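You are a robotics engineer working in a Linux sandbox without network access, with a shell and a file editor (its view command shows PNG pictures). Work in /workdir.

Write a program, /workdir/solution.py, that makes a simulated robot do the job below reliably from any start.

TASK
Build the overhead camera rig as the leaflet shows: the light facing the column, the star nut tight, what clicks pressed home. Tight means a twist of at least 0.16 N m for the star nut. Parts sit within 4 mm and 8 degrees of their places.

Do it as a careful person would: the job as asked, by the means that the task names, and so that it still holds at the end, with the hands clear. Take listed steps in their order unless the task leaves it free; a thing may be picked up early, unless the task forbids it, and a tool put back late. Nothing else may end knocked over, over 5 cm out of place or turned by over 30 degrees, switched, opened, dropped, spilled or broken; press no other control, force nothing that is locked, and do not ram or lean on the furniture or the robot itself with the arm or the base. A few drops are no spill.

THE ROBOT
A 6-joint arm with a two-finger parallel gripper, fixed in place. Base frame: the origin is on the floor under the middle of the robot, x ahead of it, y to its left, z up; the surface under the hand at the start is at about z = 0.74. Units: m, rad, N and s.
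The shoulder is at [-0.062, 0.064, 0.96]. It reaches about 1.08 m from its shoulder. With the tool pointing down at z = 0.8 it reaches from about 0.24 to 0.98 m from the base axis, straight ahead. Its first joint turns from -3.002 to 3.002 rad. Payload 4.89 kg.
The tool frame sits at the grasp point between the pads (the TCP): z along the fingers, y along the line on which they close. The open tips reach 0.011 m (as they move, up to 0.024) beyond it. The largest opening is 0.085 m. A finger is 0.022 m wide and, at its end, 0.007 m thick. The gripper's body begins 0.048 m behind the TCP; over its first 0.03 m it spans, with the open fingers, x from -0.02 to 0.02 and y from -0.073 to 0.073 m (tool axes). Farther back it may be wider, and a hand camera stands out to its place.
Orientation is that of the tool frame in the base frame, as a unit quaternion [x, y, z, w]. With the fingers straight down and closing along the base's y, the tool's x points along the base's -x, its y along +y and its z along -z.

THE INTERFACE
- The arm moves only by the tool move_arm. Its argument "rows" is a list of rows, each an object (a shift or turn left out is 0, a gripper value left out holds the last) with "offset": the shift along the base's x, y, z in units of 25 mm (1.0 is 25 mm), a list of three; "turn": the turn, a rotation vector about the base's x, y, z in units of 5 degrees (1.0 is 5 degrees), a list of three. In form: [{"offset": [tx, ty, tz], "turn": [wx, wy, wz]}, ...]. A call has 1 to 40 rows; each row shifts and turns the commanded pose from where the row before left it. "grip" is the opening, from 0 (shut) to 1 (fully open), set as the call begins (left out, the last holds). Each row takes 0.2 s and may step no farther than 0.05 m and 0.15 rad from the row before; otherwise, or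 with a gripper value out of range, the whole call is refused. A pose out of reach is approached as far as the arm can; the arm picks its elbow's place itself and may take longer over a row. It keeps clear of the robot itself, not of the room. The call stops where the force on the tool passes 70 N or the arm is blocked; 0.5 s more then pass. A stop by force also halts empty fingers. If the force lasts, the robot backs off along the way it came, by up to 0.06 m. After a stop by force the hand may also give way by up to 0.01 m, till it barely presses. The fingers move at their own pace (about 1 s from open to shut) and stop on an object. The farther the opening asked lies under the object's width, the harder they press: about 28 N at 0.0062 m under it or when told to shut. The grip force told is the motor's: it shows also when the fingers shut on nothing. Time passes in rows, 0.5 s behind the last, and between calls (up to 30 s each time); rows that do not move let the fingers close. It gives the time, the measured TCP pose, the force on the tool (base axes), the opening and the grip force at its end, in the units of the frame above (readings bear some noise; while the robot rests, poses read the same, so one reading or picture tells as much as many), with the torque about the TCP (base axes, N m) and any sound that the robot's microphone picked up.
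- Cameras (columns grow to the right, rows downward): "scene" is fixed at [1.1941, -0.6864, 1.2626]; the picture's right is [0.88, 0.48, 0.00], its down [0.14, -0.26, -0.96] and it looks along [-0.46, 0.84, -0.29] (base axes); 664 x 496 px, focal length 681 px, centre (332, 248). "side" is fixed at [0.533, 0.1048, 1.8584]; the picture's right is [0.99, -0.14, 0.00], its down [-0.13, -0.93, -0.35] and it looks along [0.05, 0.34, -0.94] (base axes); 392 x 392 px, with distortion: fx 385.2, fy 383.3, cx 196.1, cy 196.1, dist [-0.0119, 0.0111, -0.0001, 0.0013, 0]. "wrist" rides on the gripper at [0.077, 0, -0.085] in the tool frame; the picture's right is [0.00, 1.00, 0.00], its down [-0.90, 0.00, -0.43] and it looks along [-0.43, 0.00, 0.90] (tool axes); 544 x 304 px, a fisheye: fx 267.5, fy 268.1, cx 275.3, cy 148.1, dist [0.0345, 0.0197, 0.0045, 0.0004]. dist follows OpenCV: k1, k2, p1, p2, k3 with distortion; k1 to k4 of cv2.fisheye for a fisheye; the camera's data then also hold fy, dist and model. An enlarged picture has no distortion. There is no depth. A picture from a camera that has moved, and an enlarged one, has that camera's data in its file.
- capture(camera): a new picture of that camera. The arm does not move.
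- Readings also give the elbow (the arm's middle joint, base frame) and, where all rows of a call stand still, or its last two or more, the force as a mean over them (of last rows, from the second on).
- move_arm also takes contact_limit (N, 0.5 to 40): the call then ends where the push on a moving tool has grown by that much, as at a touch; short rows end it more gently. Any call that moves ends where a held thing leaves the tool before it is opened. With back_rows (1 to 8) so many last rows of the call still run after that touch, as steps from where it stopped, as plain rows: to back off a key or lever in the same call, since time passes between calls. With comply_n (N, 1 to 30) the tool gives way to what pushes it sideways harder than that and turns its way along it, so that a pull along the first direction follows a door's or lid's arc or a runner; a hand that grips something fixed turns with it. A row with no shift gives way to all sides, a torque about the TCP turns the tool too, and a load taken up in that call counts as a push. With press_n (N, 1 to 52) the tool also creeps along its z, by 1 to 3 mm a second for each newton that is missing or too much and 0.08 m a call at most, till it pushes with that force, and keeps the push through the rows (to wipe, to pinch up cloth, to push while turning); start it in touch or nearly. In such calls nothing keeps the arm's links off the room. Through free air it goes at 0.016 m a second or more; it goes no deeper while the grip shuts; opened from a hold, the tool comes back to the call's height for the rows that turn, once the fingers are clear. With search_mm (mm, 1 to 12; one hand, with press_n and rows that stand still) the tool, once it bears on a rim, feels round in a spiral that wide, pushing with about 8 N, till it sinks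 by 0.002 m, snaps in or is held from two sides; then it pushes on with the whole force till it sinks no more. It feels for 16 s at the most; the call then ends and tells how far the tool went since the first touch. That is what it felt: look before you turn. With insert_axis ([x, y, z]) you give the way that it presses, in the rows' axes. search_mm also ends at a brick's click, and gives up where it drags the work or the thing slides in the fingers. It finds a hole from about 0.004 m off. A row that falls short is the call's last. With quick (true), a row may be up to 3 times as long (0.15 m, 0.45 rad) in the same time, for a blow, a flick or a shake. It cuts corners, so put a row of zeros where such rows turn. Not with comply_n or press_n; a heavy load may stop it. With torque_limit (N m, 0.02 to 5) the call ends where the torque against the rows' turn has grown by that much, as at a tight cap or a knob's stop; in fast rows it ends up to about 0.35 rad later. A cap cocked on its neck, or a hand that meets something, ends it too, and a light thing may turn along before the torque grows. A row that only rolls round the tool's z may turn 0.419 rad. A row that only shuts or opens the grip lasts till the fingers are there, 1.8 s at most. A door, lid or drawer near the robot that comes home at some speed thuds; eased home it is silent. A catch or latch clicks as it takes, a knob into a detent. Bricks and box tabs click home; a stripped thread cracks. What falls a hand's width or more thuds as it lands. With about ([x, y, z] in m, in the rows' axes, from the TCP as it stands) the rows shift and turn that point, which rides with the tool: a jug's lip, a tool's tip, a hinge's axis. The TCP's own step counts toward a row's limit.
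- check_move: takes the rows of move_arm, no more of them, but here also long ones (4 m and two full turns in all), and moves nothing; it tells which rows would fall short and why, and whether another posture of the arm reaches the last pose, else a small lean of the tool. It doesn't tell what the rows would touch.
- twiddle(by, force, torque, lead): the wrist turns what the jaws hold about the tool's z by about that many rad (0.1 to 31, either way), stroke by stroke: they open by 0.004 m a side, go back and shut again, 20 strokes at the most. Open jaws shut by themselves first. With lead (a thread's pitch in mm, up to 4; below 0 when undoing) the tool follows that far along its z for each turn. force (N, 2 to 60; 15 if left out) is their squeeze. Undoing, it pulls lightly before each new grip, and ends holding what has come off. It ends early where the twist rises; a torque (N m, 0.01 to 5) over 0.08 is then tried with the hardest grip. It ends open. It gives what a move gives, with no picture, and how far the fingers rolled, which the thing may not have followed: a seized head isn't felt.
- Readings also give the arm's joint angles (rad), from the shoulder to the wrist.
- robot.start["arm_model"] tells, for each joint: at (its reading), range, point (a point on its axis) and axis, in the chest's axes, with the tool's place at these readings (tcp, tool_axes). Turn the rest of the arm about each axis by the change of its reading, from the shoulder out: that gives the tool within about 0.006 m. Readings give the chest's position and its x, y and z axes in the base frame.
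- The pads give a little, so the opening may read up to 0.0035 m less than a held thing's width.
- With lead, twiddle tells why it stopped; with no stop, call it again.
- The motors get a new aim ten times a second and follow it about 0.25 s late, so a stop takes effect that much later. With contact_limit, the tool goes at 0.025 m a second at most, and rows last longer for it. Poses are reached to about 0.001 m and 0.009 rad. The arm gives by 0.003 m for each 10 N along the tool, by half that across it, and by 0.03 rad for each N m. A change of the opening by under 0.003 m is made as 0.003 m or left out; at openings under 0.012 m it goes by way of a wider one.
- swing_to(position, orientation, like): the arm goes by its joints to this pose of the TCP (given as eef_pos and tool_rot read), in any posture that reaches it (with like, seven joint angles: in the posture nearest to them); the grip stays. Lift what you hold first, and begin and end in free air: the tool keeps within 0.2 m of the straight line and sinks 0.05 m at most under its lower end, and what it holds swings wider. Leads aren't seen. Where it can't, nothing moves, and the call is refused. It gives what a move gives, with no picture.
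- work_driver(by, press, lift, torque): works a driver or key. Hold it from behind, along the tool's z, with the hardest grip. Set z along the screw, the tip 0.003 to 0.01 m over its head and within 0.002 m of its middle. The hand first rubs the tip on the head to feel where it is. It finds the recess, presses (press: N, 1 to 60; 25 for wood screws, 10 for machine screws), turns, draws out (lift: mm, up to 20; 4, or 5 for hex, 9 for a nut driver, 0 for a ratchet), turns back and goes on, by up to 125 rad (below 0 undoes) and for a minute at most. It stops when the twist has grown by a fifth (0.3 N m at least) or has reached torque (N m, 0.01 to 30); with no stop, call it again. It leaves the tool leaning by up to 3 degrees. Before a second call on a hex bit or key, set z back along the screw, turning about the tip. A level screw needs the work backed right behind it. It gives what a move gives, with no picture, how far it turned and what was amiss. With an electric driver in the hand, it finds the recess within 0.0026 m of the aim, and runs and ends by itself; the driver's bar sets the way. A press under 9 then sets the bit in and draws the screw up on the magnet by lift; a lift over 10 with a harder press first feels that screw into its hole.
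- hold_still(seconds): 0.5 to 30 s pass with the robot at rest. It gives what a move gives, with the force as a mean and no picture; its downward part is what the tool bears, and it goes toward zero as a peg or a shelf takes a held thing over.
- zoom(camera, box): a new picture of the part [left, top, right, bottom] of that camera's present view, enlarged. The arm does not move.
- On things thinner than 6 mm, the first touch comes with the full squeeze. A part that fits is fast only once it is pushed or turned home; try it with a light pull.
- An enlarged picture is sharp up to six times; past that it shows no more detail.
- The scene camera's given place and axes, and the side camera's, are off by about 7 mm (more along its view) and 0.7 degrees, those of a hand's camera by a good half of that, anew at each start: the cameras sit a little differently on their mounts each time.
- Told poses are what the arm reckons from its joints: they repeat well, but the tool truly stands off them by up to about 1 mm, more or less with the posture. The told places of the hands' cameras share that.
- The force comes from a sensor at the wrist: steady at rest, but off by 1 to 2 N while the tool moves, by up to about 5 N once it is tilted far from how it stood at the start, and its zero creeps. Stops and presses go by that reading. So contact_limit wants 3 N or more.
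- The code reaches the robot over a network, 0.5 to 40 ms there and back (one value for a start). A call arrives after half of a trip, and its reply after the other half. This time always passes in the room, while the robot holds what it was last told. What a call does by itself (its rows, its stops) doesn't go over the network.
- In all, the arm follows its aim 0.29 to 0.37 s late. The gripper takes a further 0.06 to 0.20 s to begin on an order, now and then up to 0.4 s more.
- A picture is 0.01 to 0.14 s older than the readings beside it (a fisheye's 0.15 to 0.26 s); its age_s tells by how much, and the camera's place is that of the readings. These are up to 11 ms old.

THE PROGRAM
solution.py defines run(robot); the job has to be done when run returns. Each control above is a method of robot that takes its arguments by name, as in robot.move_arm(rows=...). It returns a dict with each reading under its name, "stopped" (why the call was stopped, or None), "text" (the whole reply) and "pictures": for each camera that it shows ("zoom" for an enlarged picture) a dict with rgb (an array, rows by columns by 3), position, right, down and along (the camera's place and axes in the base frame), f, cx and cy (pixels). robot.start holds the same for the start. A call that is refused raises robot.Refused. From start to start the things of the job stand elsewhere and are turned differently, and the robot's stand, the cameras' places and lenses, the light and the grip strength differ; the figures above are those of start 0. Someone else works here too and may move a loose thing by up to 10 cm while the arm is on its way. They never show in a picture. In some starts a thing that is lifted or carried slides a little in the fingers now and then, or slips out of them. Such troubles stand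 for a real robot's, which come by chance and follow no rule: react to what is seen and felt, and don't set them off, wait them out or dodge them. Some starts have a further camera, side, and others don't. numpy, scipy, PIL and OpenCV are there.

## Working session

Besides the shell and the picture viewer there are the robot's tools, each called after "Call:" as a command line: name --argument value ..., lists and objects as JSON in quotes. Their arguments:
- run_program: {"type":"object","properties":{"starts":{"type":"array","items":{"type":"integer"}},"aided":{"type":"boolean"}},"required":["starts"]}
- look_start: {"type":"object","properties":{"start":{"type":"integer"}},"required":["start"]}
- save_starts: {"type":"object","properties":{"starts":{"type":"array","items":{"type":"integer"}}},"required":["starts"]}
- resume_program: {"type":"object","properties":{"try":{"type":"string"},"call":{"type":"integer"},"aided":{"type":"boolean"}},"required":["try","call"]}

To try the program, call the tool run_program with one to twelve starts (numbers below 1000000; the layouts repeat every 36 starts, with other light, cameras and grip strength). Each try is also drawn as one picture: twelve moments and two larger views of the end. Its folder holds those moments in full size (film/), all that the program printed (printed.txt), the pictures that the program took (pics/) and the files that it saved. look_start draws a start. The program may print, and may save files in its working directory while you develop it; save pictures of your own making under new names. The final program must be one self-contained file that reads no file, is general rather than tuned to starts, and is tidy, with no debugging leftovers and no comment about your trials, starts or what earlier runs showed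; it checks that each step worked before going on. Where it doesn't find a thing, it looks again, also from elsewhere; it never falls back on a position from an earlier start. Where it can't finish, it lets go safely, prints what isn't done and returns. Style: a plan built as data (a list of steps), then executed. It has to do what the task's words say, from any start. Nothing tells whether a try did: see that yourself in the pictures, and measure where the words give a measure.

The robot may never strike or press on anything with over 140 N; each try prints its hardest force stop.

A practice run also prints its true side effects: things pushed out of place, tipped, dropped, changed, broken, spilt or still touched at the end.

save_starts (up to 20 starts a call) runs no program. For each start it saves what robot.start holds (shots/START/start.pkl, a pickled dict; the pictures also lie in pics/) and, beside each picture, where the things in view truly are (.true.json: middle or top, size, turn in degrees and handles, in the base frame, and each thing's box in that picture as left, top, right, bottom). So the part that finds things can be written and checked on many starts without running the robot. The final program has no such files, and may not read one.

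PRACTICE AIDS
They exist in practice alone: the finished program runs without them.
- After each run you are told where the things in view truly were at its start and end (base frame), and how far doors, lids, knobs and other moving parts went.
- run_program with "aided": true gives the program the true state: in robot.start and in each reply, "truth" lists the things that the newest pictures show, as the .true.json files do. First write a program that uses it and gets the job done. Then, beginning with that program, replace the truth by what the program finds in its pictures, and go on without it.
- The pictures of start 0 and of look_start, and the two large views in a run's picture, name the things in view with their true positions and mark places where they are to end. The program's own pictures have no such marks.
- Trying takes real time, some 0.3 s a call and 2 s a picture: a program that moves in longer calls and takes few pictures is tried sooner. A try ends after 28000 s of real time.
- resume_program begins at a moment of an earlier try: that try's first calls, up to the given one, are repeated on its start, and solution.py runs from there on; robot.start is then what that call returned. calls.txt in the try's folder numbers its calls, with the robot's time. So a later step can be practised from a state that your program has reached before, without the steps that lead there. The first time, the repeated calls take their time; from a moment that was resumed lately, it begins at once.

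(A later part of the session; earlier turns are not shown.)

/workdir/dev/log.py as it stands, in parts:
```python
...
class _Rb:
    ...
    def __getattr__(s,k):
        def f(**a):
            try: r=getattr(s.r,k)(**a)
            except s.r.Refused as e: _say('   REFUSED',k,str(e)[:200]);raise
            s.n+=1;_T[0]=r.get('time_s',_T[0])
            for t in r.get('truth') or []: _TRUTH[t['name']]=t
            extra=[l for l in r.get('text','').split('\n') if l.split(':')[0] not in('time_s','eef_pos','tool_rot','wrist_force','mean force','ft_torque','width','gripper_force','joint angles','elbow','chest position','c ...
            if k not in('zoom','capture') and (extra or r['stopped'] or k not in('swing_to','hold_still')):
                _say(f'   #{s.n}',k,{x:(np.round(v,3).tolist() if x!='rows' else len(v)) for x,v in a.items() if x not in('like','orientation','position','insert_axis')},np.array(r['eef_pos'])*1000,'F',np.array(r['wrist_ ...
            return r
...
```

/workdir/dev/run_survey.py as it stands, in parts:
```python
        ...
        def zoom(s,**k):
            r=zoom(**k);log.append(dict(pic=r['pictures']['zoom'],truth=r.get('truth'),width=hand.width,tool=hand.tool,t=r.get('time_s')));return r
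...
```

Call:
run_program --starts '[0,4]' --aided true

```text
start 0: the program ran to its end; ended at 875 s after 497 calls; force stops 0; side effects: none; picture: runs/013_start0/film.png
truly, at the start (base frame, m): slate stand middle [0.654, 0.507, 0.762], turned -53.0 degrees; red boom middle [0.347, 0.618, 0.775], turned -45.0 degrees; counterweight middle [0.413, 0.858, 0.759], turned -167.0 degrees; small camera middle [0.902, 0.201, 0.779], turned -141.0 degrees; black column middle [0.425, 0.766, 0.806], turned -45.0 degrees; silver column middle [0.496, 0.695, 0.798], turned -45.0 degrees; star nut middle [0.395, 0.73, 0.758], turned 91.0 degrees; battery pack middle [0.75, 0.294, 0.759], turned 9.0 degrees; microphone middle [0.696, 0.269, 0.754], turned 138.0 degrees; foam windscreen middle [0.863, 0.117, 0.768], turned -106.0 degrees; video light middle [0.752, 0.136, 0.75], turned -108.0 degrees; column board middle [0.404, 0.674, 0.748], turned -45.0 degrees; gas cartridge middle [-0.042, 0.759, 0.774], turned -45.0 degrees; cartridge rest middle [-0.04, 0.762, 0.748], turned -45.0 degrees
truly, at the end (base frame, m): slate stand middle [0.654, 0.507, 0.762], turned -53.0 degrees; red boom middle [0.577, 0.611, 0.945], turned 127.0 degrees; counterweight middle [0.637, 0.531, 0.948], turned 172.0 degrees; small camera middle [0.524, 0.679, 0.937], turned -51.0 degrees; black column middle [0.597, 0.584, 0.816], turned -52.0 degrees; silver column middle [0.597, 0.584, 0.904], turned 38.0 degrees; star nut middle [0.597, 0.584, 0.949], turned 80.0 degrees; battery pack middle [0.523, 0.68, 0.976], turned 129.0 degrees; microphone middle [0.562, 0.63, 0.961], turned -96.0 degrees; foam windscreen middle [0.538, 0.419, 0.758], turned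 -153.0 degrees; video light middle [0.752, 0.136, 0.75], turned -108.0 degrees; camera board middle [0.872, 0.259, 0.748], turned -42.0 degrees; lemon oil bottle middle [0.98, -0.128, 0.806], turned -45.0 degrees; chilli oil bottle middle [1.04, -0.068, 0.806], turned -45.0 degrees; dome nut middle [0.92, -0.188, 0.758], turned -45.0 degrees; wooden post middle [0.874, -0.234, 0.768], turned -45.0 degrees
light: there is no way to take the light
light: there is no way to take the light
light: there is no way to take the light
not done: light
cpu 57

start 4: the program ran to its end; ended at 301 s after 210 calls; force stops 0; side effects: none; picture: runs/013_start4/film.png
truly, at the start (base frame, m): slate stand middle [0.635, 0.394, 0.762], turned -48.0 degrees; red boom middle [0.359, 0.518, 0.775], turned -46.0 degrees; counterweight middle [0.364, 0.674, 0.762], turned 142.0 degrees; small camera middle [0.905, 0.255, 0.771], turned 138.0 degrees; black column middle [0.441, 0.664, 0.806], turned -46.0 degrees; silver column middle [0.51, 0.592, 0.798], turned -46.0 degrees; star nut middle [0.427, 0.563, 0.758], turned -177.0 degrees; battery pack middle [0.656, 0.091, 0.756], turned -173.0 degrees; microphone middle [0.493, 0.328, 0.751], turned 71.0 degrees; foam windscreen middle [0.798, 0.048, 0.768], turned 19.0 degrees; video light middle [0.833, 0.128, 0.758], turned 125.0 degrees; column board middle [0.417, 0.573, 0.748], turned -46.0 degrees; leaflet middle [0.699, 0.467, 1.05], turned -45.0 degrees
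truly, at the end (base frame, m): slate stand middle [0.635, 0.394, 0.762], turned -48.0 degrees; red boom middle [0.579, 0.503, 0.785], turned -10.0 degrees; counterweight middle [0.364, 0.674, 0.762], turned 142.0 degrees; small camera middle [0.905, 0.255, 0.771], turned 138.0 degrees; black column middle [0.572, 0.465, 0.816], turned -48.0 degrees; silver column middle [0.572, 0.465, 0.904], turned -47.0 degrees; star nut middle [0.427, 0.563, 0.758], turned -177.0 degrees; battery pack middle [0.656, 0.091, 0.756], turned -173.0 degrees; microphone middle [0.493, 0.328, 0.751], turned 71.0 degrees; foam windscreen middle [0.798, 0.048, 0.768], turned 19.0 degrees; video light middle [0.833, 0.128, 0.758], turned 125.0 degrees; leaflet middle [0.699, 0.467, 1.05], turned -45.0 degrees; column board middle [0.417, 0.573, 0.748], turned -46.0 degrees; camera board middle [0.796, 0.14, 0.748], turned -45.0 degrees
boom: the arm was stopped on its way: the held thing left the tool; the commanded pose is now the measured one
boom: there is no way to take the boom
boom: there is no way to take the boom
not done: boom
cpu 61
```

```bash
cd /workdir && sed -n '/insert boom/,/do star/p' runs/013_start4/log.txt | cut -c1-230 | head -12; echo; sed -n '/pick boom/,$p' runs/013_start0/log.txt | grep -v "> \(placement\|check_load\|measure_rig\|choose\|locate\|do \)" | grep -v "'grip': 1.0" | cut -c1-250 | grep -v " move_arm {'rows': [0-9]*} " | head -150
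```

```text
 217.0 > insert boom #154
 217.0 > placement  #154
 219.4    #155 swing_to {} [510.6 504.  943.5] F [ 1.3 -1.4 -0.1] M [0.12, 0.13, -0.01] w 0.0 32.7 the held thing left the tool 
 219.4 ! Setback in insert the arm was stopped on its way: the held thing left the tool; the commanded pose is now the measured one
 219.4 > measure_rig boom #155
 225.4   fit 28 silver column [36, 37] q=0.66 n=265 moved [-0.42  1.24 -0.19] [0.15 0.04 0.  ] at [569.82 465.66 903.46] tilt 0.0
 225.4 > locate boom #161
 227.6    #162 move_arm {'rows': 1, 'grip': 1.0} [ 568.6  478.4 1017.2] F [ 0.2 -1.5 -0.1] M [0.15, 0.02, 0.06] w 0.0848 0.0  
 227.6 > survey  #162
 228.5    #163 move_arm {'rows': 1, 'grip': 1.0} [ 568.6  478.4 1017.2] F [ 0.1 -1.5 -0.3] M [0.14, 0.0, 0.06] w 0.0848 0.0  
 248.8 > identify  #184
 248.8    poses {'stand': [634.0, 394.0, 764.0], 'column board': [416.0, 573.0, 748.0], 'camera board': [794.0, 141.0, 748.0], 'black column': [570.0, 465.0, 816.0], 'silver column': [570.0, 466.0, 903.0], 'light': [831.0, 129.0, 

 214.7 > pick boom #145
 216.8    #146 move_arm {'rows': 1, 'grip': 0.518} [393.6 576.1 831.7] F [0.9 1.  0. ] M [-0.1, 0.13, 0.09] w 0.0439 0.1  
 220.0   fit 25 boom [32, 33, 34] q=0.60 n=436 moved [-0.02  0.5   0.04] [ 0.06 -0.23 -0.06] at [348.3  618.27 775.34] tilt 0.2
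 220.0   fit 26 boom [34] q=0.51 n=149 moved [-0.06  0.07  0.03] [ 0.07 -0.19 -0.03] at [348.24 618.34 775.38] tilt 0.4
 223.6    #151 move_arm {'rows': 5, 'contact_limit': 10} [323.5 643.  786.1] F [ 0.4  0.  -0.1] M [0.02, 0.06, 0.02] w 0.0439 0.1  
 225.1    #152 move_arm {'rows': 1, 'grip': 0.0} [323.5 643.  786.2] F [ 0.6  0.3 -0.1] M [0.11, 0.14, 0.0] w 0.032 27.5  
 227.4   fit 27 boom [35] q=0.54 n=128 moved [-0.43  0.47  0.45] [-0.98  0.85 -0.08] at [347.66 618.56 805.33] tilt 1.1
 227.4 > insert boom #155
 233.8   fit 28 boom [36] q=0.60 n=128 moved [ 1.51 -0.07 -0.3 ] [ 0.32 -0.57  0.1 ] at [578.83 611.88 994.45] tilt 0.6
 233.8   fit 29 silver column [36] q=0.68 n=116 moved [-0.47 -0.12  0.68] [ 0.28 -0.16 -0.  ] at [597.01 583.89 904.41] tilt 0.2
 240.1    #163 move_arm {'rows': 14, 'contact_limit': 6} [596.2 583.5 956.9] F [1.2 0.5 1. ] M [0.02, -0.04, 0.03] w 0.032 27.7  
 242.0    #164 move_arm {'rows': 6, 'press_n': 30} [595.8 583.5 956.5] F [-1.2 -1.8 28.6] M [0.04, 0.0, 0.02] w 0.032 28.1  
 244.1    #165 move_arm {'rows': 1, 'grip': 0.518} [596.1 583.7 957. ] F [ 0.5 -0.5  1.1] M [0.09, 0.04, 0.02] w 0.0444 0.1  
 245.6 > verify boom #166
 253.9   fit 30 boom [37, 38] q=0.59 n=347 moved [-0.26  2.02 -1.91] [-2.38 -2.34 -0.1 ] at [576.57 613.27 944.5 ] tilt 3.4
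 253.9    verify (np.float64(0.0027894243333115745), np.float64(0.058260078375771254))
 261.2   fit 31 silver column [39, 40] q=0.59 n=172 moved [0.05 0.47 0.15] [-0.3   0.01  0.13] at [597.06 584.36 904.56] tilt 0.2
 269.8   fit 32 star nut [41, 42] q=0.83 n=361 moved [-0.52  0.13  0.01] [ 1.18 -0.89 -0.17] at [394.61 730.53 758.17] tilt 0.7
 269.8   fit 33 star nut [41, 42] q=0.80 n=361 moved [-0.14  0.07  0.16] [0.01 0.09 0.01] at [394.47 730.6  758.33] tilt 0.6
 269.8    grasp cost 0.57 z [ 0.  0. -1.] y [0. 1. 0.] at [ 0.    0.   31.24] back 0.035 q [0.98 0.95 1.12 2.08 1.58 0.43]
 269.8 > pick star nut #189
 272.0    #190 move_arm {'rows': 1, 'grip': 0.506} [370.7 730.1 817.3] F [ 0.5 -0.3 -0.6] M [0.06, 0.05, 0.02] w 0.0428 0.0  
 275.4   fit 34 star nut [41, 42, 43] q=0.81 n=557 moved [ 0.2  -0.53  0.23] [-0.03  0.07 -0.02] at [394.67 730.07 758.56] tilt 0.6
 275.4   fit 35 star nut [43] q=0.78 n=196 moved [-0.02 -0.02  0.04] [ 0.    0.01 -0.02] at [394.65 730.06 758.6 ] tilt 0.5
 278.1    #195 move_arm {'rows': 3, 'contact_limit': 10} [394.5 730.2 779.8] F [0.5 0.  0.6] M [0.02, 0.08, 0.03] w 0.0428 0.1  
 279.4    #196 move_arm {'rows': 1, 'grip': 0.0} [394.6 730.1 779.8] F [ 0.6 -0.1  0.8] M [0.02, 0.08, 0.03] w 0.0329 27.8  
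 281.7   fit 36 star nut [44] q=0.79 n=126 moved [ 0.17 -0.57  0.4 ] [ 0.37  0.03 -0.25] at [394.94 729.7  789.06] tilt 0.7
 281.7 > insert star nut #199
 286.5   fit 37 star nut [45] q=0.78 n=126 moved [ 0.    0.21 -0.55] [-0.07  0.03 -0.11] at [596.78 584.9  978.61] tilt 0.3
 286.5   fit 38 silver column [45] q=0.52 n=54 moved [-0.43 -0.1   0.04] [-0.1  -0.08 -0.02] at [596.63 584.26 904.6 ] tilt 0.4
 291.1    #208 move_arm {'rows': 7, 'contact_limit': 6} [597.  584.9 976.8] F [ 0.5 -0.1  1.1] M [-0.02, 0.02, 0.03] w 0.0329 28.0 stopped in row 7: the force on the tool changed by as much as was asked 
 297.6    #209 twiddle {'by': 1, 'force': 15, 'torque': 0.25, 'lead': 1} [597.  584.5 976.7] F [ 0.6 -0.1  0. ] M [0.03, 0.08, 0.0] w 0.0492 0.0  fingers rolled: 0.995 | strokes: 1
 315.2    #210 twiddle {'by': 3, 'force': 15, 'torque': 0.25, 'lead': 1} [596.2 584.5 975.8] F [ 0.6 -0.3  0.4] M [0.05, 0.09, 0.03] w 0.0492 0.0  fingers rolled: 3.002 | strokes: 2
 344.5    #211 twiddle {'by': 6, 'force': 15, 'torque': 0.25, 'lead': 1} [596.3 585.1 976. ] F [ 0.4  0.  -0.2] M [0.03, 0.05, 0.01] w 0.0492 0.0  fingers rolled: 6.004 | strokes: 3
 420.6    #212 twiddle {'by': 31, 'force': 15, 'torque': 0.25, 'lead': 1} [597.  584.5 977.8] F [ 0.2 -0.8  0.6] M [0.12, 0.02, 0.05] w 0.0851 0.0  fingers rolled: 6.772 | strokes: 5
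 487.3    #213 twiddle {'by': 31, 'force': 15, 'torque': 0.25, 'lead': 1} [596.3 584.3 975.5] F [ 0.3 -0.3  0.5] M [0.06, 0.04, 0.01] w 0.0508 0.1  fingers rolled: 15.708 | strokes: 6
 521.6    #214 twiddle {'by': 31, 'force': 15, 'torque': 0.25, 'lead': 1} [596.7 584.6 975.6] F [ 0.5 -0.5  0.3] M [0.07, 0.05, -0.04] w 0.0331 27.9 it has come off its thread and is still held fingers rolled: 3.491 | strokes: 4
 522.7    #215 move_arm {'rows': 1, 'grip': 0.528} [596.7 584.6 975.6] F [ 0.4 -0.3  0.2] M [0.05, 0.04, 0.02] w 0.0453 0.1  
 524.0 > verify star nut #216
 532.4   fit 39 star nut [46, 47] q=0.75 n=374 moved [ 0.64  0.12 -0.73] [-0.17 -0.18 16.41] at [597.1  584.62 948.87] tilt 0.6
 532.4    verify (np.float64(0.000979555587894992), np.float64(0.2865016399020306))
 539.0   fit 40 boom [48, 49] q=0.75 n=262 moved [-0.75 -2.46 -1.03] [0.87 1.56 4.38] at [575.83 610.81 943.47] tilt 1.7
 548.7   fit 41 counterweight [50, 51] q=0.69 n=325 moved [-0.7   0.3  -0.47] [-0.69 -0.66 -3.3 ] at [412.23 858.52 759.46] tilt 12.6
 548.7   fit 42 counterweight [50, 51] q=0.68 n=327 moved [-0.16 -0.02  0.15] [-0.12 -0.05 -0.61] at [412.06 858.5  759.61] tilt 12.7
 548.7    grasp cost 0.46 z [ 0.13  0.48 -0.87] y [-0.97  0.26  0.  ] at [-1.45 -5.43 24.73] back 0.049 q [ 0.99  1.15  0.86  2.3   1.4  -0.21]
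 548.7 > pick counterweight #239
 550.9    #240 move_arm {'rows': 1, 'grip': 0.7} [394.9 838.1 815.2] F [ 0.4 -0.1 -0.6] M [0.06, 0.03, 0.03] w 0.06 0.1  
 554.4   fit 43 counterweight [50, 51, 52] q=0.70 n=490 moved [ 0.5  -0.83 -0.15] [-0.14 -0.08 -0.83] at [412.57 857.67 759.47] tilt 12.7
 554.4   fit 44 counterweight [52] q=0.68 n=164 moved [-0.02 -0.1   0.08] [0.03 0.1  0.21] at [412.55 857.57 759.55] tilt 12.7
 557.7    #245 move_arm {'rows': 5, 'contact_limit': 10} [412.6 855.6 780.3] F [ 0.4  0.1 -0.4] M [0.02, 0.03, 0.04] w 0.06 0.1  the forearm leant on something, up to 30 N
 559.6    #246 move_arm {'rows': 1, 'grip': 0.0} [412.3 855.6 779.7] F [-0.2  1.5  1.2] M [0.07, 0.06, 0.04] w 0.0467 27.8  the forearm leant on something, up to 32 N | hardest press of base, trunk or arm so far: 32 N
 562.0    #248 hold_still {'seconds': 0.5} [412.5 854.4 801.5] F [ 0.3  0.3 -4.8] M [0.01, 0.03, 0.0] w 0.0467 27.3  hardest press of base, trunk or arm so far: 32 N
 562.0   fit 45 counterweight [53] q=0.71 n=118 moved [-0.62  0.13  0.41] [-0.07  0.29 -0.04] at [412.02 856.42 781.66] tilt 13.6
 562.0 > insert counterweight #249
 564.2    #250 swing_to {} [358.5 804.6 902.9] F [ 0.7  0.4 -3.9] M [-0.03, 0.1, 0.01] w 0.0467 27.9  hardest press of base, trunk or arm so far: 32 N
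 565.7    #251 swing_to {} [ 581.9  482.2 1121.5] F [ 0.2  0.3 -4.8] M [-0.01, -0.01, -0.03] w 0.0467 28.2  hardest press of base, trunk or arm so far: 32 N
 566.9    #252 swing_to {} [ 635.7  532.7 1020.3] F [ 0.1  0.3 -4.8] M [0.01, -0.02, 0.01] w 0.0467 27.1  hardest press of base, trunk or arm so far: 32 N
 567.9    #253 hold_still {'seconds': 0.5} [ 635.7  532.6 1020.3] F [ 0.3 -0.2 -4.3] M [0.05, 0.02, 0.03] w 0.0467 27.3  hardest press of base, trunk or arm so far: 32 N
 567.9   fit 46 counterweight [54] q=0.83 n=118 moved [-0.25 -0.5  -0.53] [ 0.04  0.04 -0.01] at [ 639.86  536.04 1000.72] tilt 1.6
 567.9   fit 47 boom [54] q=0.37 n=128 moved [-0.79 -0.22 -0.63] [ 0.16  0.11 -0.28] at [575.04 610.59 942.84] tilt 1.5
 572.2    #258 move_arm {'rows': 15, 'contact_limit': 6} [ 636.5  531.9 1004.8] F [ 0.5  0.9 -2.4] M [-0.02, 0.05, -0.01] w 0.0467 27.4 stopped in row 5: the force on the tool changed by as much as was asked hardest press of base, trunk or arm so far
 582.4    #259 move_arm {'rows': 5, 'press_n': 12, 'search_mm': 4} [637.5 531.7 988.9] F [-0.5  0.5 -2.5] M [0.07, -0.01, 0.02] w 0.0465 27.3 stopped in row 5: it sank and bears again, or is held from two sides the tool went since the first touch: [0
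 584.3    #260 move_arm {'rows': 6, 'press_n': 20} [637.3 530.7 971.8] F [-1.5  0.8  2. ] M [0.32, 0.11, 0.07] w 0.0465 26.8  hardest press of base, trunk or arm so far: 32 N
 586.4    #261 move_arm {'rows': 1, 'grip': 0.691} [637.2 530.9 971.6] F [ 0.4  0.  -0.6] M [0.05, 0.01, 0.03] w 0.0591 0.1  hardest press of base, trunk or arm so far: 32 N
 587.7 > verify counterweight #262
 591.4    #264 swing_to {} [ 602.2  522.7 1019.6] F [ 0.7  0.3 -1.2] M [0.06, 0.03, 0.02] w 0.0851 0.0  hardest press of base, trunk or arm so far: 32 N
 592.4    #265 hold_still {'seconds': 0.5} [ 602.2  522.7 1019.4] F [ 0.5  0.4 -1.2] M [0.05, 0.01, 0.01] w 0.0851 0.1  hardest press of base, trunk or arm so far: 32 N
 595.7    #267 swing_to {} [609.8 515.  996.6] F [ 0.7  0.1 -0.4] M [0.03, 0.08, 0.05] w 0.0851 0.1  hardest press of base, trunk or arm so far: 32 N
 596.7    #268 hold_still {'seconds': 0.5} [609.8 514.9 996.7] F [ 0.7  0.1 -0.4] M [0.03, 0.08, 0.05] w 0.0851 0.0  hardest press of base, trunk or arm so far: 32 N
 596.7   fit 48 counterweight [55, 56] q=0.76 n=333 moved [-0.08 -1.34 -2.46] [2.75 2.1  0.83] at [640.62 533.46 944.89] tilt 1.8
 596.7    verify (np.float64(0.0028034313822944018), np.float64(0.06031616964199549))
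 599.2    #270 swing_to {} [534.3 623.5 990.6] F [ 0.3  0.1 -1.1] M [0.07, 0.02, 0.03] w 0.0851 0.0  hardest press of base, trunk or arm so far: 32 N
 600.3    #271 hold_still {'seconds': 0.5} [534.3 623.  990.8] F [ 0.5  0.5 -1.2] M [0.04, 0.03, 0.04] w 0.0851 0.0  hardest press of base, trunk or arm so far: 32 N
 603.9    #273 swing_to {} [487.9 587.1 984.2] F [ 0.7  0.7 -0.9] M [0.0, 0.06, 0.03] w 0.0851 0.1  hardest press of base, trunk or arm so far: 32 N
 606.5    #274 swing_to {} [523.9 636.1 974.7] F [ 0.4  0.  -1. ] M [0.1, 0.01, 0.02] w 0.0851 0.1  hardest press of base, trunk or arm so far: 32 N
 607.6    #275 hold_still {'seconds': 0.5} [523.9 636.  974.6] F [ 0.3  0.1 -1. ] M [0.07, 0.0, 0.02] w 0.0851 0.1  hardest press of base, trunk or arm so far: 32 N
 607.6   fit 49 boom [57, 58] q=0.43 n=261 moved [ 0.41 -0.39  3.77] [ 2.4   1.79 -0.25] at [576.23 610.42 947.24] tilt 1.3
 610.2    #278 swing_to {} [663.5 399.2 989.1] F [ 0.1  0.3 -0.7] M [0.03, 0.01, -0.01] w 0.0851 0.1  hardest press of base, trunk or arm so far: 32 N
 611.6    #279 swing_to {} [848.6 205.6 844.5] F [-0.2 -0.1 -0.9] M [0.03, -0.1, 0.02] w 0.0851 0.1  hardest press of base, trunk or arm so far: 32 N
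 612.6    #280 hold_still {'seconds': 0.5} [848.4 205.8 844.4] F [-0.1  0.3 -0.8] M [-0.03, -0.07, -0.02] w 0.0851 0.0  hardest press of base, trunk or arm so far: 32 N
 613.8    #282 swing_to {} [860.1 217.3 894. ] F [ 0.2 -0.3 -1.5] M [0.08, -0.06, 0.04] w 0.0851 0.0  hardest press of base, trunk or arm so far: 32 N
 617.9    #283 swing_to {} [866.2 195.  831.3] F [ 0.2  0.  -0.9] M [0.05, -0.02, 0.02] w 0.0851 0.1  hardest press of base, trunk or arm so far: 32 N
 618.9    #284 hold_still {'seconds': 0.5} [866.2 195.  831.2] F [ 0.3 -0.1 -1.1] M [0.07, -0.01, 0.02] w 0.0851 0.1  hardest press of base, trunk or arm so far: 32 N
 618.9   fit 50 camera [59, 60] q=0.64 n=353 moved [-0.41  0.21 -0.01] [2.08 0.43 0.48] at [902.71 201.92 779.26] tilt 1.2
 618.9   fit 51 camera [59, 60] q=0.54 n=353 moved [-0.03  0.01 -0.01] [0.16 0.13 0.06] at [902.68 201.93 779.25] tilt 1.1
 618.9    grasp cost 0.28 z [ 0.  0. -1.] y [1. 0. 0.] at [ 0.    0.   49.08] back 0.05 q [0.08 1.09 0.78 1.9  1.57 0.97]
 618.9 > pick camera #285
 621.0    #286 move_arm {'rows': 1, 'grip': 0.776} [866.2 195.  831.2] F [ 0.3 -0.2 -1. ] M [0.07, -0.01, 0.03] w 0.066 0.1  hardest press of base, trunk or arm so far: 32 N
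 622.4    #287 swing_to {} [862.3 176.5 854.6] F [ 0.2  0.2 -0.7] M [0.0, 0.02, 0.0] w 0.066 0.0  hardest press of base, trunk or arm so far: 32 N
 623.8    #288 swing_to {} [901.4 202.  846.6] F [ 0.4 -0.3 -0.3] M [0.07, 0.04, 0.02] w 0.066 0.1  hardest press of base, trunk or arm so far: 32 N
 624.9    #289 hold_still {'seconds': 0.5} [901.4 202.1 846.6] F [ 0.2 -0.4 -0.4] M [0.08, 0.01, 0.03] w 0.066 0.0  hardest press of base, trunk or arm so far: 32 N
 624.9   fit 52 camera [59, 60, 61] q=0.54 n=536 moved [ 0.26  0.33 -0.42] [-0.31 -0.18  0.19] at [902.94 202.25 778.82] tilt 1.3
 624.9   fit 53 camera [61] q=0.52 n=183 moved [ 0.05 -0.07 -0.09] [-0.15 -0.03  0.12] at [902.99 202.19 778.74] tilt 1.4
 628.3    #292 move_arm {'rows': 5, 'contact_limit': 10} [902.5 202.4 796.4] F [ 0.3 -0.4  0.1] M [0.06, 0.02, 0.03] w 0.066 0.0  hardest press of base, trunk or arm so far: 32 N
 630.2    #293 move_arm {'rows': 1, 'grip': 0.0} [902.3 202.5 796.4] F [ 0.8 -0.2  0.2] M [0.07, 0.11, 0.02] w 0.0541 26.4  hardest press of base, trunk or arm so far: 32 N
 632.5    #295 hold_still {'seconds': 0.5} [902.3 202.1 826.3] F [ 0.2 -0.2 -2. ] M [0.04, 0.01, 0.02] w 0.0541 27.3  hardest press of base, trunk or arm so far: 32 N
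 632.5   fit 54 camera [62] q=0.57 n=241 moved [0.03 1.13 0.7 ] [-0.12  0.88  0.2 ] at [902.97 202.98 809.42] tilt 0.6
 632.5 > insert camera #296
 634.7    #297 swing_to {} [840.9 233.9 946.9] F [ 0.5 -0.4 -1.9] M [0.1, 0.06, 0.02] w 0.0541 27.3  hardest press of base, trunk or arm so far: 32 N
 636.2    #298 swing_to {} [ 574.3  565.3 1067.8] F [ 0.7  0.  -1.7] M [0.04, 0.08, 0.02] w 0.0541 27.5  hardest press of base, trunk or arm so far: 32 N
 638.2    #299 swing_to {} [522.9 673.7 999.2] F [ 0.1 -0.1 -1.5] M [0.04, 0.0, 0.03] w 0.0541 27.6  hardest press of base, trunk or arm so far: 32 N
 639.3    #300 hold_still {'seconds': 0.5} [522.9 673.7 999.2] F [ 0.2  0.  -1.6] M [0.04, 0.01, 0.03] w 0.0541 27.8  hardest press of base, trunk or arm so far: 32 N
 639.3   fit 55 camera [63] q=0.53 n=241 moved [ 1.39 -0.68 -0.31] [0.3  0.04 0.24] at [523.02 673.85 982.04] tilt 1.5
 639.3   fit 56 boom [63] q=0.51 n=139 moved [ 0.01 -0.32 -0.04] [0.02 0.01 0.08] at [576.24 610.1  947.2 ] tilt 1.4
 645.7    #305 move_arm {'rows': 10, 'contact_limit': 6} [520.7 676.4 959. ] F [ 0.1  0.  -0.2] M [0.05, -0.01, 0.05] w 0.0541 27.4  hardest press of base, trunk or arm so far: 32 N
 647.6    #306 move_arm {'rows': 6, 'press_n': 25} [521.1 678.7 949.9] F [-2.5  5.8 19.4] M [-0.29, -0.19, -0.2] w 0.0541 27.9  heard: pop | hardest press of base, trunk or arm so far: 32 N
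 649.6    #307 move_arm {'rows': 1, 'grip': 0.778} [521.2 679.3 951.3] F [0.7 0.  0.7] M [0.01, 0.09, 0.04] w 0.0665 0.4  heard: snap | hardest press of base, trunk or arm so far: 32 N
 651.0 > verify camera #308
 653.6    #310 swing_to {} [ 535.4  677.4 1027.9] F [ 0.8 -0.3 -0.4] M [0.08, 0.09, 0.04] w 0.0851 0.0  hardest press of base, trunk or arm so far: 32 N
 654.7    #311 hold_still {'seconds': 0.5} [ 535.2  677.7 1027.6] F [ 0.7 -0.3 -0.6] M [0.07, 0.08, 0.03] w 0.0851 0.0  hardest press of base, trunk or arm so far: 32 N
 656.7    #313 swing_to {} [483.9 689.4 997.9] F [ 0.5 -0.6 -0.8] M [0.09, 0.01, 0.06] w 0.0851 0.1  hardest press of base, trunk or arm so far: 32 N
 657.7    #314 hold_still {'seconds': 0.5} [484.  689.3 997.9] F [ 0.3 -0.6 -0.7] M [0.1, -0.01, 0.07] w 0.0851 0.0  hardest press of base, trunk or arm so far: 32 N
 657.7   fit 57 camera [64, 65] q=0.40 n=285 moved [ 2.69  4.37 -1.83] [ 3.44 -3.6   0.65] at [523.22 680.16 941.42] tilt 5.4
 657.7    verify (np.float64(0.005449729340339733), np.float64(0.08768463078313728))
 658.9    #316 swing_to {} [ 486.4  692.9 1001.3] F [-0.2 -0.8 -1.1] M [0.09, -0.09, 0.09] w 0.0851 0.0  hardest press of base, trunk or arm so far: 32 N
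 659.9    #317 hold_still {'seconds': 0.5} [ 486.5  693.  1001.3] F [-0.1 -0.7 -1. ] M [0.07, -0.07, 0.08] w 0.0851 0.1  hardest press of base, trunk or arm so far: 32 N
 663.3    #319 swing_to {} [ 500.3  678.1 1009.6] F [ 0.2 -0.3 -0.8] M [0.04, -0.01, 0.02] w 0.0851 0.1  hardest press of base, trunk or arm so far: 32 N
 664.3    #320 hold_still {'seconds': 0.5} [ 500.2  678.1 1009.5] F [ 0.1 -0.4 -0.9] M [0.05, -0.02, 0.04] w 0.0851 0.1  hardest press of base, trunk or arm so far: 32 N
 664.3   fit 58 camera [66, 67] q=0.39 n=310 moved [ 0.95 -0.24  0.75] [ 0.51 -0.22 -0.18] at [524.18 679.91 942.17] tilt 5.9
 666.8    #323 swing_to {} [ 498.8  592.2 1036.4] F [ 0.4  0.2 -0.4] M [-0.03, 0.07, 0.02] w 0.0851 0.1  hardest press of base, trunk or arm so far: 32 N
 668.2    #324 swing_to {} [668.  340.8 900.9] F [0.7 0.1 0.2] M [0.02, 0.09, 0.02] w 0.0851 0.1  hardest press of base, trunk or arm so far: 32 N
 669.4    #325 swing_to {} [742.1 320.7 816.3] F [ 0.6 -0.6  0.4] M [0.13, 0.06, 0.03] w 0.0851 0.1  hardest press of base, trunk or arm so far: 32 N
 670.4    #326 hold_still {'seconds': 0.5} [741.9 320.8 816.4] F [ 0.3 -0.7  0.1] M [0.11, 0.02, 0.05] w 0.0851 0.0  hardest press of base, trunk or arm so far: 32 N
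 673.0    #328 swing_to {} [764.9 297.3 821.9] F [ 0.4 -0.4  0. ] M [0.1, 0.07, 0.01] w 0.0851 0.1  hardest press of base, trunk or arm so far: 32 N
 674.0    #329 hold_still {'seconds': 0.5} [764.8 297.4 821.9] F [ 0.2 -0.5  0.1] M [0.1, 0.02, 0.02] w 0.0851 0.0  hardest press of base, trunk or arm so far: 32 N
 674.0   fit 59 battery [68, 69] q=0.84 n=259 moved [0.33 0.18 0.83] [0.77 1.11 0.68] at [751.69 295.24 760.02] tilt 0.3
 674.0   fit 60 battery [68, 69] q=0.81 n=259 moved [ 0.03  0.04 -0.09] [-0.02  0.03 -0.03] at [751.72 295.28 759.93] tilt 0.2
 674.0    grasp cost 0.6 z [ 0.  0. -1.] y [0. 1. 0.] at [ 0.    0.   31.32] back 0.035 q [0.22 0.84 1.33 2.17 1.57 0.06]
 674.0 > pick battery #330
 676.1    #331 move_arm {'rows': 1, 'grip': 0.494} [764.8 297.4 821.9] F [ 0.6 -0.5  0.1] M [0.1, 0.08, 0.0] w 0.0423 0.2  hardest press of base, trunk or arm so far: 32 N
 679.0    #332 swing_to {} [751.5 295.3 815.5] F [ 0.8 -0.1 -0.2] M [0.03, 0.11, 0.01] w 0.0423 0.0  hardest press of base, trunk or arm so far: 32 N
 680.0    #333 hold_still {'seconds': 0.5} [751.5 295.2 815.4] F [ 0.8  0.1 -0.2] M [0.02, 0.11, 0.01] w 0.0423 0.0  hardest press of base, trunk or arm so far: 32 N
 680.0   fit 61 battery [68, 69, 70] q=0.83 n=373 moved [-0.94 -0.17 -0.28] [ 0.01 -0.25 -0.01] at [750.79 295.11 759.65] tilt 0.3
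 680.0   fit 62 battery [70] q=0.80 n=114 moved [ 0.03 -0.   -0.07] [-0.02 -0.31 -0.05] at [750.82 295.1  759.58] tilt 0.6
 682.8    #336 move_arm {'rows': 3, 'contact_limit': 10} [750.4 294.9 780.1] F [ 0.4 -0.3  0.3] M [0.07, 0.06, 0.05] w 0.0423 0.0  hardest press of base, trunk or arm so far: 32 N
 684.3    #337 move_arm {'rows': 1, 'grip': 0.0} [750.4 294.9 780.5] F [-0.1 -0.3  2.8] M [0.06, 0.08, 0.03] w 0.0299 27.6  hardest press of base, trunk or arm so far: 32 N
 686.6    #339 hold_still {'seconds': 0.5} [750.9 295.1 809.5] F [ 0.6  0.1 -0.6] M [0.0, 0.09, 0.02] w 0.0299 28.1  hardest press of base, trunk or arm so far: 32 N
 686.6   fit 63 battery [71] q=0.82 n=105 moved [ 0.39 -0.03 -0.57] [ 0.09 -0.58 -0.05] at [751.67 295.28 788.09] tilt 0.9
 686.6 > insert battery #340
 688.3    #341 swing_to {} [670.  307.6 874.6] F [ 0.8 -0.1 -0.3] M [0.05, 0.1, 0.02] w 0.0299 27.7  hardest press of base, trunk or arm so far: 32 N
 691.3    #342 swing_to {} [ 508.6  571.5 1021.2] F [ 0.4 -0.6 -0.4] M [0.1, 0.06, 0.02] w 0.0299 28.0  hardest press of base, trunk or arm so far: 32 N
 692.5    #343 swing_to {} [ 521.   672.2 1019.7] F [ 0.4 -0.6 -0.8] M [0.12, 0.03, 0.03] w 0.0299 27.6  hardest press of base, trunk or arm so far: 32 N
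 693.5    #344 hold_still {'seconds': 0.5} [ 521.   671.9 1019.9] F [ 0.4 -0.6 -0.8] M [0.12, 0.04, 0.02] w 0.0299 27.9  hardest press of base, trunk or arm so far: 32 N
 693.5   fit 64 battery [72] q=0.82 n=105 moved [ 1.51 -0.75  0.37] [-0.2   0.11  0.11] at [523.38 673.42 998.98] tilt 5.7
 693.5   fit 65 camera [72] q=0.41 n=135 moved [ 0.44 -0.64 -0.74] [ 0.05  0.09 -0.09] at [524.62 679.27 941.42] tilt 5.9
 698.7    #349 move_arm {'rows': 4, 'contact_limit': 6} [ 519.4  674.5 1000. ] F [-0.3  1.   3.6] M [0.0, 0.12, 0.02] w 0.0299 27.8  hardest press of base, trunk or arm so far: 32 N
 700.6    #350 move_arm {'rows': 6, 'press_n': 25} [519.6 677.9 991.5] F [-2.7  5.3 19.8] M [-0.06, 0.11, 0.01] w 0.0299 27.9  hardest press of base, trunk or arm so far: 32 N
 702.6    #351 move_arm {'rows': 1, 'grip': 0.493} [519.8 677.6 992.8] F [ 0.9 -0.4  0. ] M [0.09, 0.11, 0.05] w 0.0421 0.1  hardest press of base, trunk or arm so far: 32 N
 703.9 > verify battery #352
 706.7    #354 swing_to {} [ 496.2  681.7 1059. ] F [ 0.5  0.  -0.8] M [0.05, 0.08, 0.03] w 0.0851 0.1  hardest press of base, trunk or arm so far: 32 N
```

```bash
cd /workdir && sed -i "s/not l.startswith('joints allow')/not l.startswith(('joints allow','hardest press'))/" dev/log.py && cat > dev/lg.sh <<'E'
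#!/bin/bash
# lg.sh run_dir from_regex to_regex
sed -n "/$2/,/${3:-NOTHING}/p" $1/log.txt | sed 's/|* *hardest press.*//' | grep -v "> \(placement\|check_load\|measure_rig\|choose\|locate\|do \)" | grep -v "'grip': 1.0" | grep -v "\(swing_to\|hold_still\|move_arm {'rows': [0-9]*}\).* w [0-9.]* [0-9.]* *$" | sed 's/move_arm //; s/  */ /g; s/\[ /[/g; s/ \]/]/g' | cut -c1-${W:-260}
E
chmod +x dev/lg.sh; dev/lg.sh runs/013_start0 "verify battery" | grep -v "fit.*\[[0-9]*, [0-9]*, [0-9]*\]"; sed -n 205,216p runs/013_start0/calls.txt | cut -c1-300
```

```text
 703.9 > verify battery #352
 710.8 fit 66 battery [73, 74] q=0.78 n=192 moved [-0.02 3.75 -2.18] [-6.33 2. -0.54] at [522.64 679.61 977.04] tilt 1.5
 710.8 verify (np.float64(0.004331987297510997), np.float64(0.1162125954510682))
 720.8 fit 67 boom [75, 76] q=0.64 n=273 moved [0.02 1.42 -2.65] [-1.96 -2.12 -1.79] at [576.26 611.53 944.55] tilt 1.6
 730.5 fit 68 microphone [77, 78] q=0.76 n=414 moved [-0.04 0.92 0.58] [-1.65 1.46 -0.38] at [696.55 270.74 754.81] tilt 103.7
 730.5 fit 69 microphone [77, 78] q=0.73 n=414 moved [0.05 -0.02 0.11] [-0.64 0.18 -0.17] at [696.61 270.72 754.92] tilt 103.8
 730.5 grasp cost 1.54 z [-0. -0.87 -0.5] y [-1. 0. 0.] at [0. 15.41 35.9] back 0.044 q [0.4 0.85 1.84 3.26 2.11 0.6]
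 730.5 > pick microphone #376
 734.0 #377 {'rows': 1, 'grip': 0.4} [724.1 221.2 814.9] F [1.1 0.8 0.3] M [-0.07, 0.1, 0.13] w 0.0336 0.0
 738.7 fit 71 microphone [79] q=0.66 n=189 moved [-0.26 0.09 0.08] [-0.34 0.06 -0.14] at [695.51 270.43 754.61] tilt 104.1
 741.9 #383 {'rows': 4, 'contact_limit': 10} [686.9 275. 768.3] F [0. -0.3 -1.3] M [-0.02, -0.12, 0.07] w 0.0336 0.1
 743.1 #384 {'rows': 1, 'grip': 0.0} [686.8 275. 768.4] F [-0.1 -0.3 -1.1] M [-0.01, -0.13, 0.09] w 0.0216 28.1
 745.5 fit 72 microphone [80] q=0.68 n=90 moved [-0.33 0.86 -0.05] [-0.07 0.18 0.5] at [695.74 271. 784.09] tilt 103.9
 745.5 > insert microphone #387
 752.0 fit 73 microphone [81] q=0.44 n=88 moved [0.27 -0.51 1.1] [-0.01 0.1 0.02] at [561.51 629.64 988.93] tilt 1.5
 752.0 fit 74 boom [81] q=0.64 n=34 moved [-0.33 0.23 0.2] [-0.02 0.06 -0.07] at [575.93 611.76 944.75] tilt 1.6
 756.0 #395 {'rows': 6, 'contact_limit': 6} [558.4 614.7 968.9] F [0.8 1.2 1.] M [0.05, 0.02, 0.06] w 0.0216 28.0 stopped in row 6: the force on the tool changed by as much as was asked
 757.9 #396 {'rows': 6, 'press_n': 25} [558.3 614.7 965.4] F [2.3 3.8 23.3] M [0.45, -0.14, 0.16] w 0.0216 28.5 heard: snap 
 760.1 #397 {'rows': 1, 'grip': 0.395} [558.6 614.5 966.5] F [1.3 1.6 -1.4] M [0.1, 0.04, 0.12] w 0.0336 0.0
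 761.5 > verify microphone #398
 769.1 fit 75 microphone [82, 83] q=0.65 n=399 moved [-0.01 0.66 1.05] [-0.58 0.26 0.64] at [561.23 630.67 962.21] tilt 1.8
 769.1 verify (np.float64(0.0012409978914221334), np.float64(0.01083317450181405))
 774.2 fit 76 microphone [84, 85] q=0.65 n=398 moved [0.5 -0.46 0.24] [-0.01 0.02 -0.03] at [561.73 630.21 962.44] tilt 1.8
 782.8 fit 77 windscreen [86, 87] q=0.54 n=176 moved [0.32 1.42 0.77] [-0.66 -0.22 -1.] at [864.24 118.59 768.21] tilt 0.3
 782.8 fit 78 windscreen [86, 87] q=0.50 n=176 moved [-0.05 0.15 0.02] [-0.04 0.02 -1.11] at [864.19 118.74 768.23] tilt 0.3
 782.8 grasp cost 0.25 z [0. 0. -1.] y [0.87 -0.5 0.] at [0. 0. 27.77] back 0.052 q [-0.02 0.98 1.07 2.05 1.58 2.15]
 782.8 > pick windscreen #421
 785.1 #422 {'rows': 1, 'grip': 0.565} [844. 140.7 822.9] F [0.2 -0.8 -0.6] M [0.11, 0.0, 0.09] w 0.0483 0.0
 788.8 fit 80 windscreen [88] q=0.49 n=85 moved [0.08 0.14 0.31] [-0.02 0.07 1.44] at [864.46 118.7 769.17] tilt 0.3
 792.2 #428 {'rows': 5, 'contact_limit': 10} [864.3 118.4 776.4] F [0.5 0.1 0.5] M [0.0, 0.06, 0.05] w 0.0483 0.1
 793.5 #429 {'rows': 1, 'grip': 0.0} [864.3 118.3 776.4] F [0.4 0. 0.5] M [0.01, 0.06, 0.06] w 0.0255 27.6
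 795.9 fit 81 windscreen [89] q=0.23 n=44 moved [1.08 1.31 0.55] [-9.07 5.55 0.07] at [865.36 120.17 799.31] tilt 10.8
 795.9 > insert windscreen #432
 801.4 fit 82 windscreen [90] q=0.33 n=43 moved [0.09 0.43 1.32] [0.19 0.01 -0.08] at [560.8 632.66 1028.03] tilt 1.7
 801.4 fit 83 microphone [90] q=0.53 n=81 moved [0.03 0.75 0.14] [0.06 -0.02 0.] at [561.76 630.96 962.59] tilt 1.7
 805.9 #441 {'rows': 9, 'contact_limit': 6} [561.1 628.4 1017.5] F [0.3 -0.8 1.2] M [-0.04, 0.03, 0.03] w 0.0255 28.1 stopped in row 5: the force on the tool changed by as much as was asked
 810.7 #442 {'rows': 5, 'press_n': 12, 'search_mm': 4} [560.4 627.3 1016.2] F [1.9 -0.6 2.6] M [0.0, 0.05, 0.04] w 0.026 28.1 stopped in row 5: it sank and bears again, or is held from two sides the tool went since the first touch: [-0.0003, -0.0016, -0.0005] 
 812.5 #443 {'rows': 6, 'press_n': 15} [560.1 627.8 1015.] F [-0.6 0.9 14.4] M [0.09, 0.13, 0.04] w 0.026 28.2
 815.1 #444 {'rows': 1, 'grip': 0.441} [560.4 627. 1016.8] F [0.4 0.1 0.] M [0.0, 0.05, 0.03] w 0.0375 0.0 heard: thud 
 816.6 > verify windscreen #445
 823.4 fit 84 windscreen [91, 92] q=0.00 n=210 moved [1.84 1.34 0.05] [-3.15 2.59 -2.17] at [563.03 633.02 992.87] tilt 4.8
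 823.4 verify (np.float64(0.002274697275461011), np.float64(0.07221277958661698))
 831.5 fit 85 stand [93, 94] q=0.70 n=245 moved [-0.55 1.09 -0.2] [0.47 0.46 0.06] at [653.55 508.83 763.2] tilt 0.6
 840.4 fit 86 light [95, 96] q=0.81 n=378 moved [0.23 -0.34 0.09] [-0.67 -0.66 0.36] at [752.97 136.45 750.66] tilt 89.7
 840.4 fit 87 light [95, 96] q=0.77 n=378 moved [-0.11 -0.03 0.08] [0.1 0.05 0.06] at [752.86 136.42 750.74] tilt 89.6
 840.4 ! Setback in choose_grasp there is no way to take the light
 848.9 fit 88 stand [97, 98] q=0.68 n=279 moved [1.09 -1.01 -0.15] [-0.23 -0.11 0.22] at [654.65 507.82 763.05] tilt 0.5
 856.3 fit 89 light [99, 100] q=0.88 n=410 moved [0.92 0.7 0.17] [0.5 0.32 -0.57] at [753.78 137.12 750.91] tilt 89.2
 856.3 fit 90 light [99, 100] q=0.85 n=410 moved [0.01 0.07 0.21] [-0.2 0.06 0.03] at [753.79 137.19 751.12] tilt 89.4
 856.3 ! Setback in choose_grasp there is no way to take the light
 867.3 fit 91 stand [101, 102] q=0.69 n=296 moved [-0.81 0.78 0.26] [0.3 0.14 -0.13] at [653.83 508.6 763.32] tilt 0.6
 874.9 fit 92 light [103, 104] q=0.82 n=396 moved [-0.56 -0.87 -0.96] [-0.39 -0.55 0.51] at [753.23 136.31 750.16] tilt 89.6
 874.9 fit 93 light [103, 104] q=0.78 n=395 moved [-0.12 -0.05 0.09] [0. 0.08 -0.04] at [753.12 136.26 750.25] tilt 89.6
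 874.9 ! Setback in choose_grasp there is no way to take the light
205 287.5 s move_arm
206 288.4 s move_arm
207 289.3 s move_arm
208 291.1 s move_arm
209 297.6 s twiddle
210 315.2 s twiddle
211 344.5 s twiddle
212 420.6 s twiddle
213 487.3 s twiddle
214 521.6 s twiddle
215 522.7 s move_arm
216 524.0 s move_arm
```

```bash
cd /workdir && cat > solution.py <<'E'
import numpy as np
def run(robot):
    def nut(tag):
        r=robot.zoom(camera='wrist',box=[195,110,355,270])
        t=[t for t in r.get('truth') or [] if t['name'] in('star nut','red boom')]
        print(tag,[(x['name'],x['centre'],x['yaw'],x['tilt']) for x in t])
    nut('start')
    for by in (1,3,6,6,6,6,6):
        r=robot.twiddle(by=by,force=15,torque=0.25,lead=1)
        print(by,r['time_s'],r['eef_pos'],r['joint angles'][-1],r['width'],r['stopped'],[l for l in r['text'].split('\n') if l.split(':')[0] not in('time_s','eef_pos','tool_rot','wrist_force','mean force','ft_torque','width','gripper_force','joint angles','elbow','chest position','chest axes','truth')],[k for k in r if k not in ('time_s','eef_pos','tool_rot','wrist_force','mean force','ft_torque','width','gripper_force','joint angles','elbow','chest position','chest axes','truth','text','stopped')])
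        nut('after')
E
```

```text
(no output)
```

Call:
resume_program --try "runs/013_start0" --call 208 --aided true

```text
start 0: the program ran to its end; ended at 529 s after 15 calls; force stops 0; side effects: rig nut is still touched; picture: runs/014_start0/film.png
truly, at the start (base frame, m): slate stand middle [0.654, 0.507, 0.762], turned -53.0 degrees; red boom middle [0.347, 0.618, 0.775], turned -45.0 degrees; counterweight middle [0.413, 0.858, 0.759], turned -167.0 degrees; small camera middle [0.902, 0.201, 0.779], turned -141.0 degrees; black column middle [0.425, 0.766, 0.806], turned -45.0 degrees; silver column middle [0.496, 0.695, 0.798], turned -45.0 degrees; star nut middle [0.395, 0.73, 0.758], turned 91.0 degrees; battery pack middle [0.75, 0.294, 0.759], turned 9.0 degrees; microphone middle [0.696, 0.269, 0.754], turned 138.0 degrees; foam windscreen middle [0.863, 0.117, 0.768], turned -106.0 degrees; video light middle [0.752, 0.136, 0.75], turned -108.0 degrees; column board middle [0.404, 0.674, 0.748], turned -45.0 degrees; gas cartridge middle [-0.042, 0.759, 0.774], turned -45.0 degrees; cartridge rest middle [-0.04, 0.762, 0.748], turned -45.0 degrees
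truly, at the end (base frame, m): slate stand middle [0.654, 0.508, 0.762], turned -53.0 degrees; red boom middle [0.576, 0.612, 0.944], turned 126.0 degrees; counterweight middle [0.413, 0.858, 0.759], turned -167.0 degrees; small camera middle [0.902, 0.201, 0.779], turned -141.0 degrees; black column middle [0.597, 0.584, 0.816], turned -54.0 degrees; silver column middle [0.597, 0.584, 0.904], turned 36.0 degrees; star nut middle [0.597, 0.584, 0.951], turned 19.0 degrees; battery pack middle [0.75, 0.294, 0.759], turned 9.0 degrees; microphone middle [0.696, 0.269, 0.754], turned 138.0 degrees; foam windscreen middle [0.863, 0.117, 0.768], turned -106.0 degrees; video light middle [0.752, 0.136, 0.75], turned -108.0 degrees; leaflet middle [0.748, 0.56, 1.05], turned -45.0 degrees; column board middle [0.404, 0.674, 0.748], turned -45.0 degrees
start [('red boom', [0.577, 0.612, 0.944], 126.0, 3), ('star nut', [0.597, 0.584, 0.955], 66.0, 0)]
1 297.7 [0.5975, 0.5849, 0.9764] 1.552 0.0492 None ['fingers rolled: 0.995', 'strokes: 1'] ['fingers rolled', 'strokes', 'pictures']
after [('red boom', [0.577, 0.612, 0.944], 126.0, 3), ('star nut', [0.597, 0.584, 0.955], 9.0, 0)]
3 315.0 [0.5958, 0.5844, 0.9761] 2.452 0.0492 None ['fingers rolled: 3.002', 'strokes: 2'] ['fingers rolled', 'strokes', 'pictures']
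after [('red boom', [0.577, 0.612, 0.944], 126.0, 3), ('star nut', [0.597, 0.584, 0.954], -162.0, 0)]
6 390.6 [0.5965, 0.5861, 0.979] 2.365 0.0851 None ['fingers rolled: 4.259', 'strokes: 5'] ['fingers rolled', 'strokes', 'pictures']
after [('red boom', [0.577, 0.612, 0.944], 126.0, 3), ('star nut', [0.597, 0.584, 0.953], -114.0, 0)]
6 454.4 [0.5958, 0.5849, 0.9821] 2.613 0.0851 None ['fingers rolled: 4.555', 'strokes: 5'] ['fingers rolled', 'strokes', 'pictures']
after [('red boom', [0.576, 0.612, 0.944], 126.0, 3), ('star nut', [0.597, 0.584, 0.952], -70.0, 0)]
6 485.0 [0.596, 0.5851, 0.9816] 2.321 0.0508 None ['fingers rolled: 6.004', 'strokes: 3'] ['fingers rolled', 'strokes', 'pictures']
after [('red boom', [0.576, 0.612, 0.944], 126.0, 3), ('star nut', [0.597, 0.584, 0.951], -54.0, 0)]
6 527.2 [0.5964, 0.5852, 0.9855] -0.216 0.0 the grip shut on nothing ['fingers rolled: 4.643', 'strokes: 3', 'stopped: the grip shut on nothing'] ['fingers rolled', 'strokes', 'pictures']
after [('red boom', [0.576, 0.611, 0.944], 126.0, 3), ('star nut', [0.597, 0.584, 0.951], 19.0, 0)]
6 529.4 [0.5965, 0.5851, 0.9855] -0.216 0.0 the jaws are shut, and hold nothing ['fingers rolled: 0.0', 'strokes: 0', 'stopped: the jaws are shut, and hold nothing'] ['fingers rolled', 'strokes', 'pictures']
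after [('red boom', [0.576, 0.612, 0.944], 126.0, 3), ('star nut', [0.597, 0.584, 0.951], 19.0, 0)]
```

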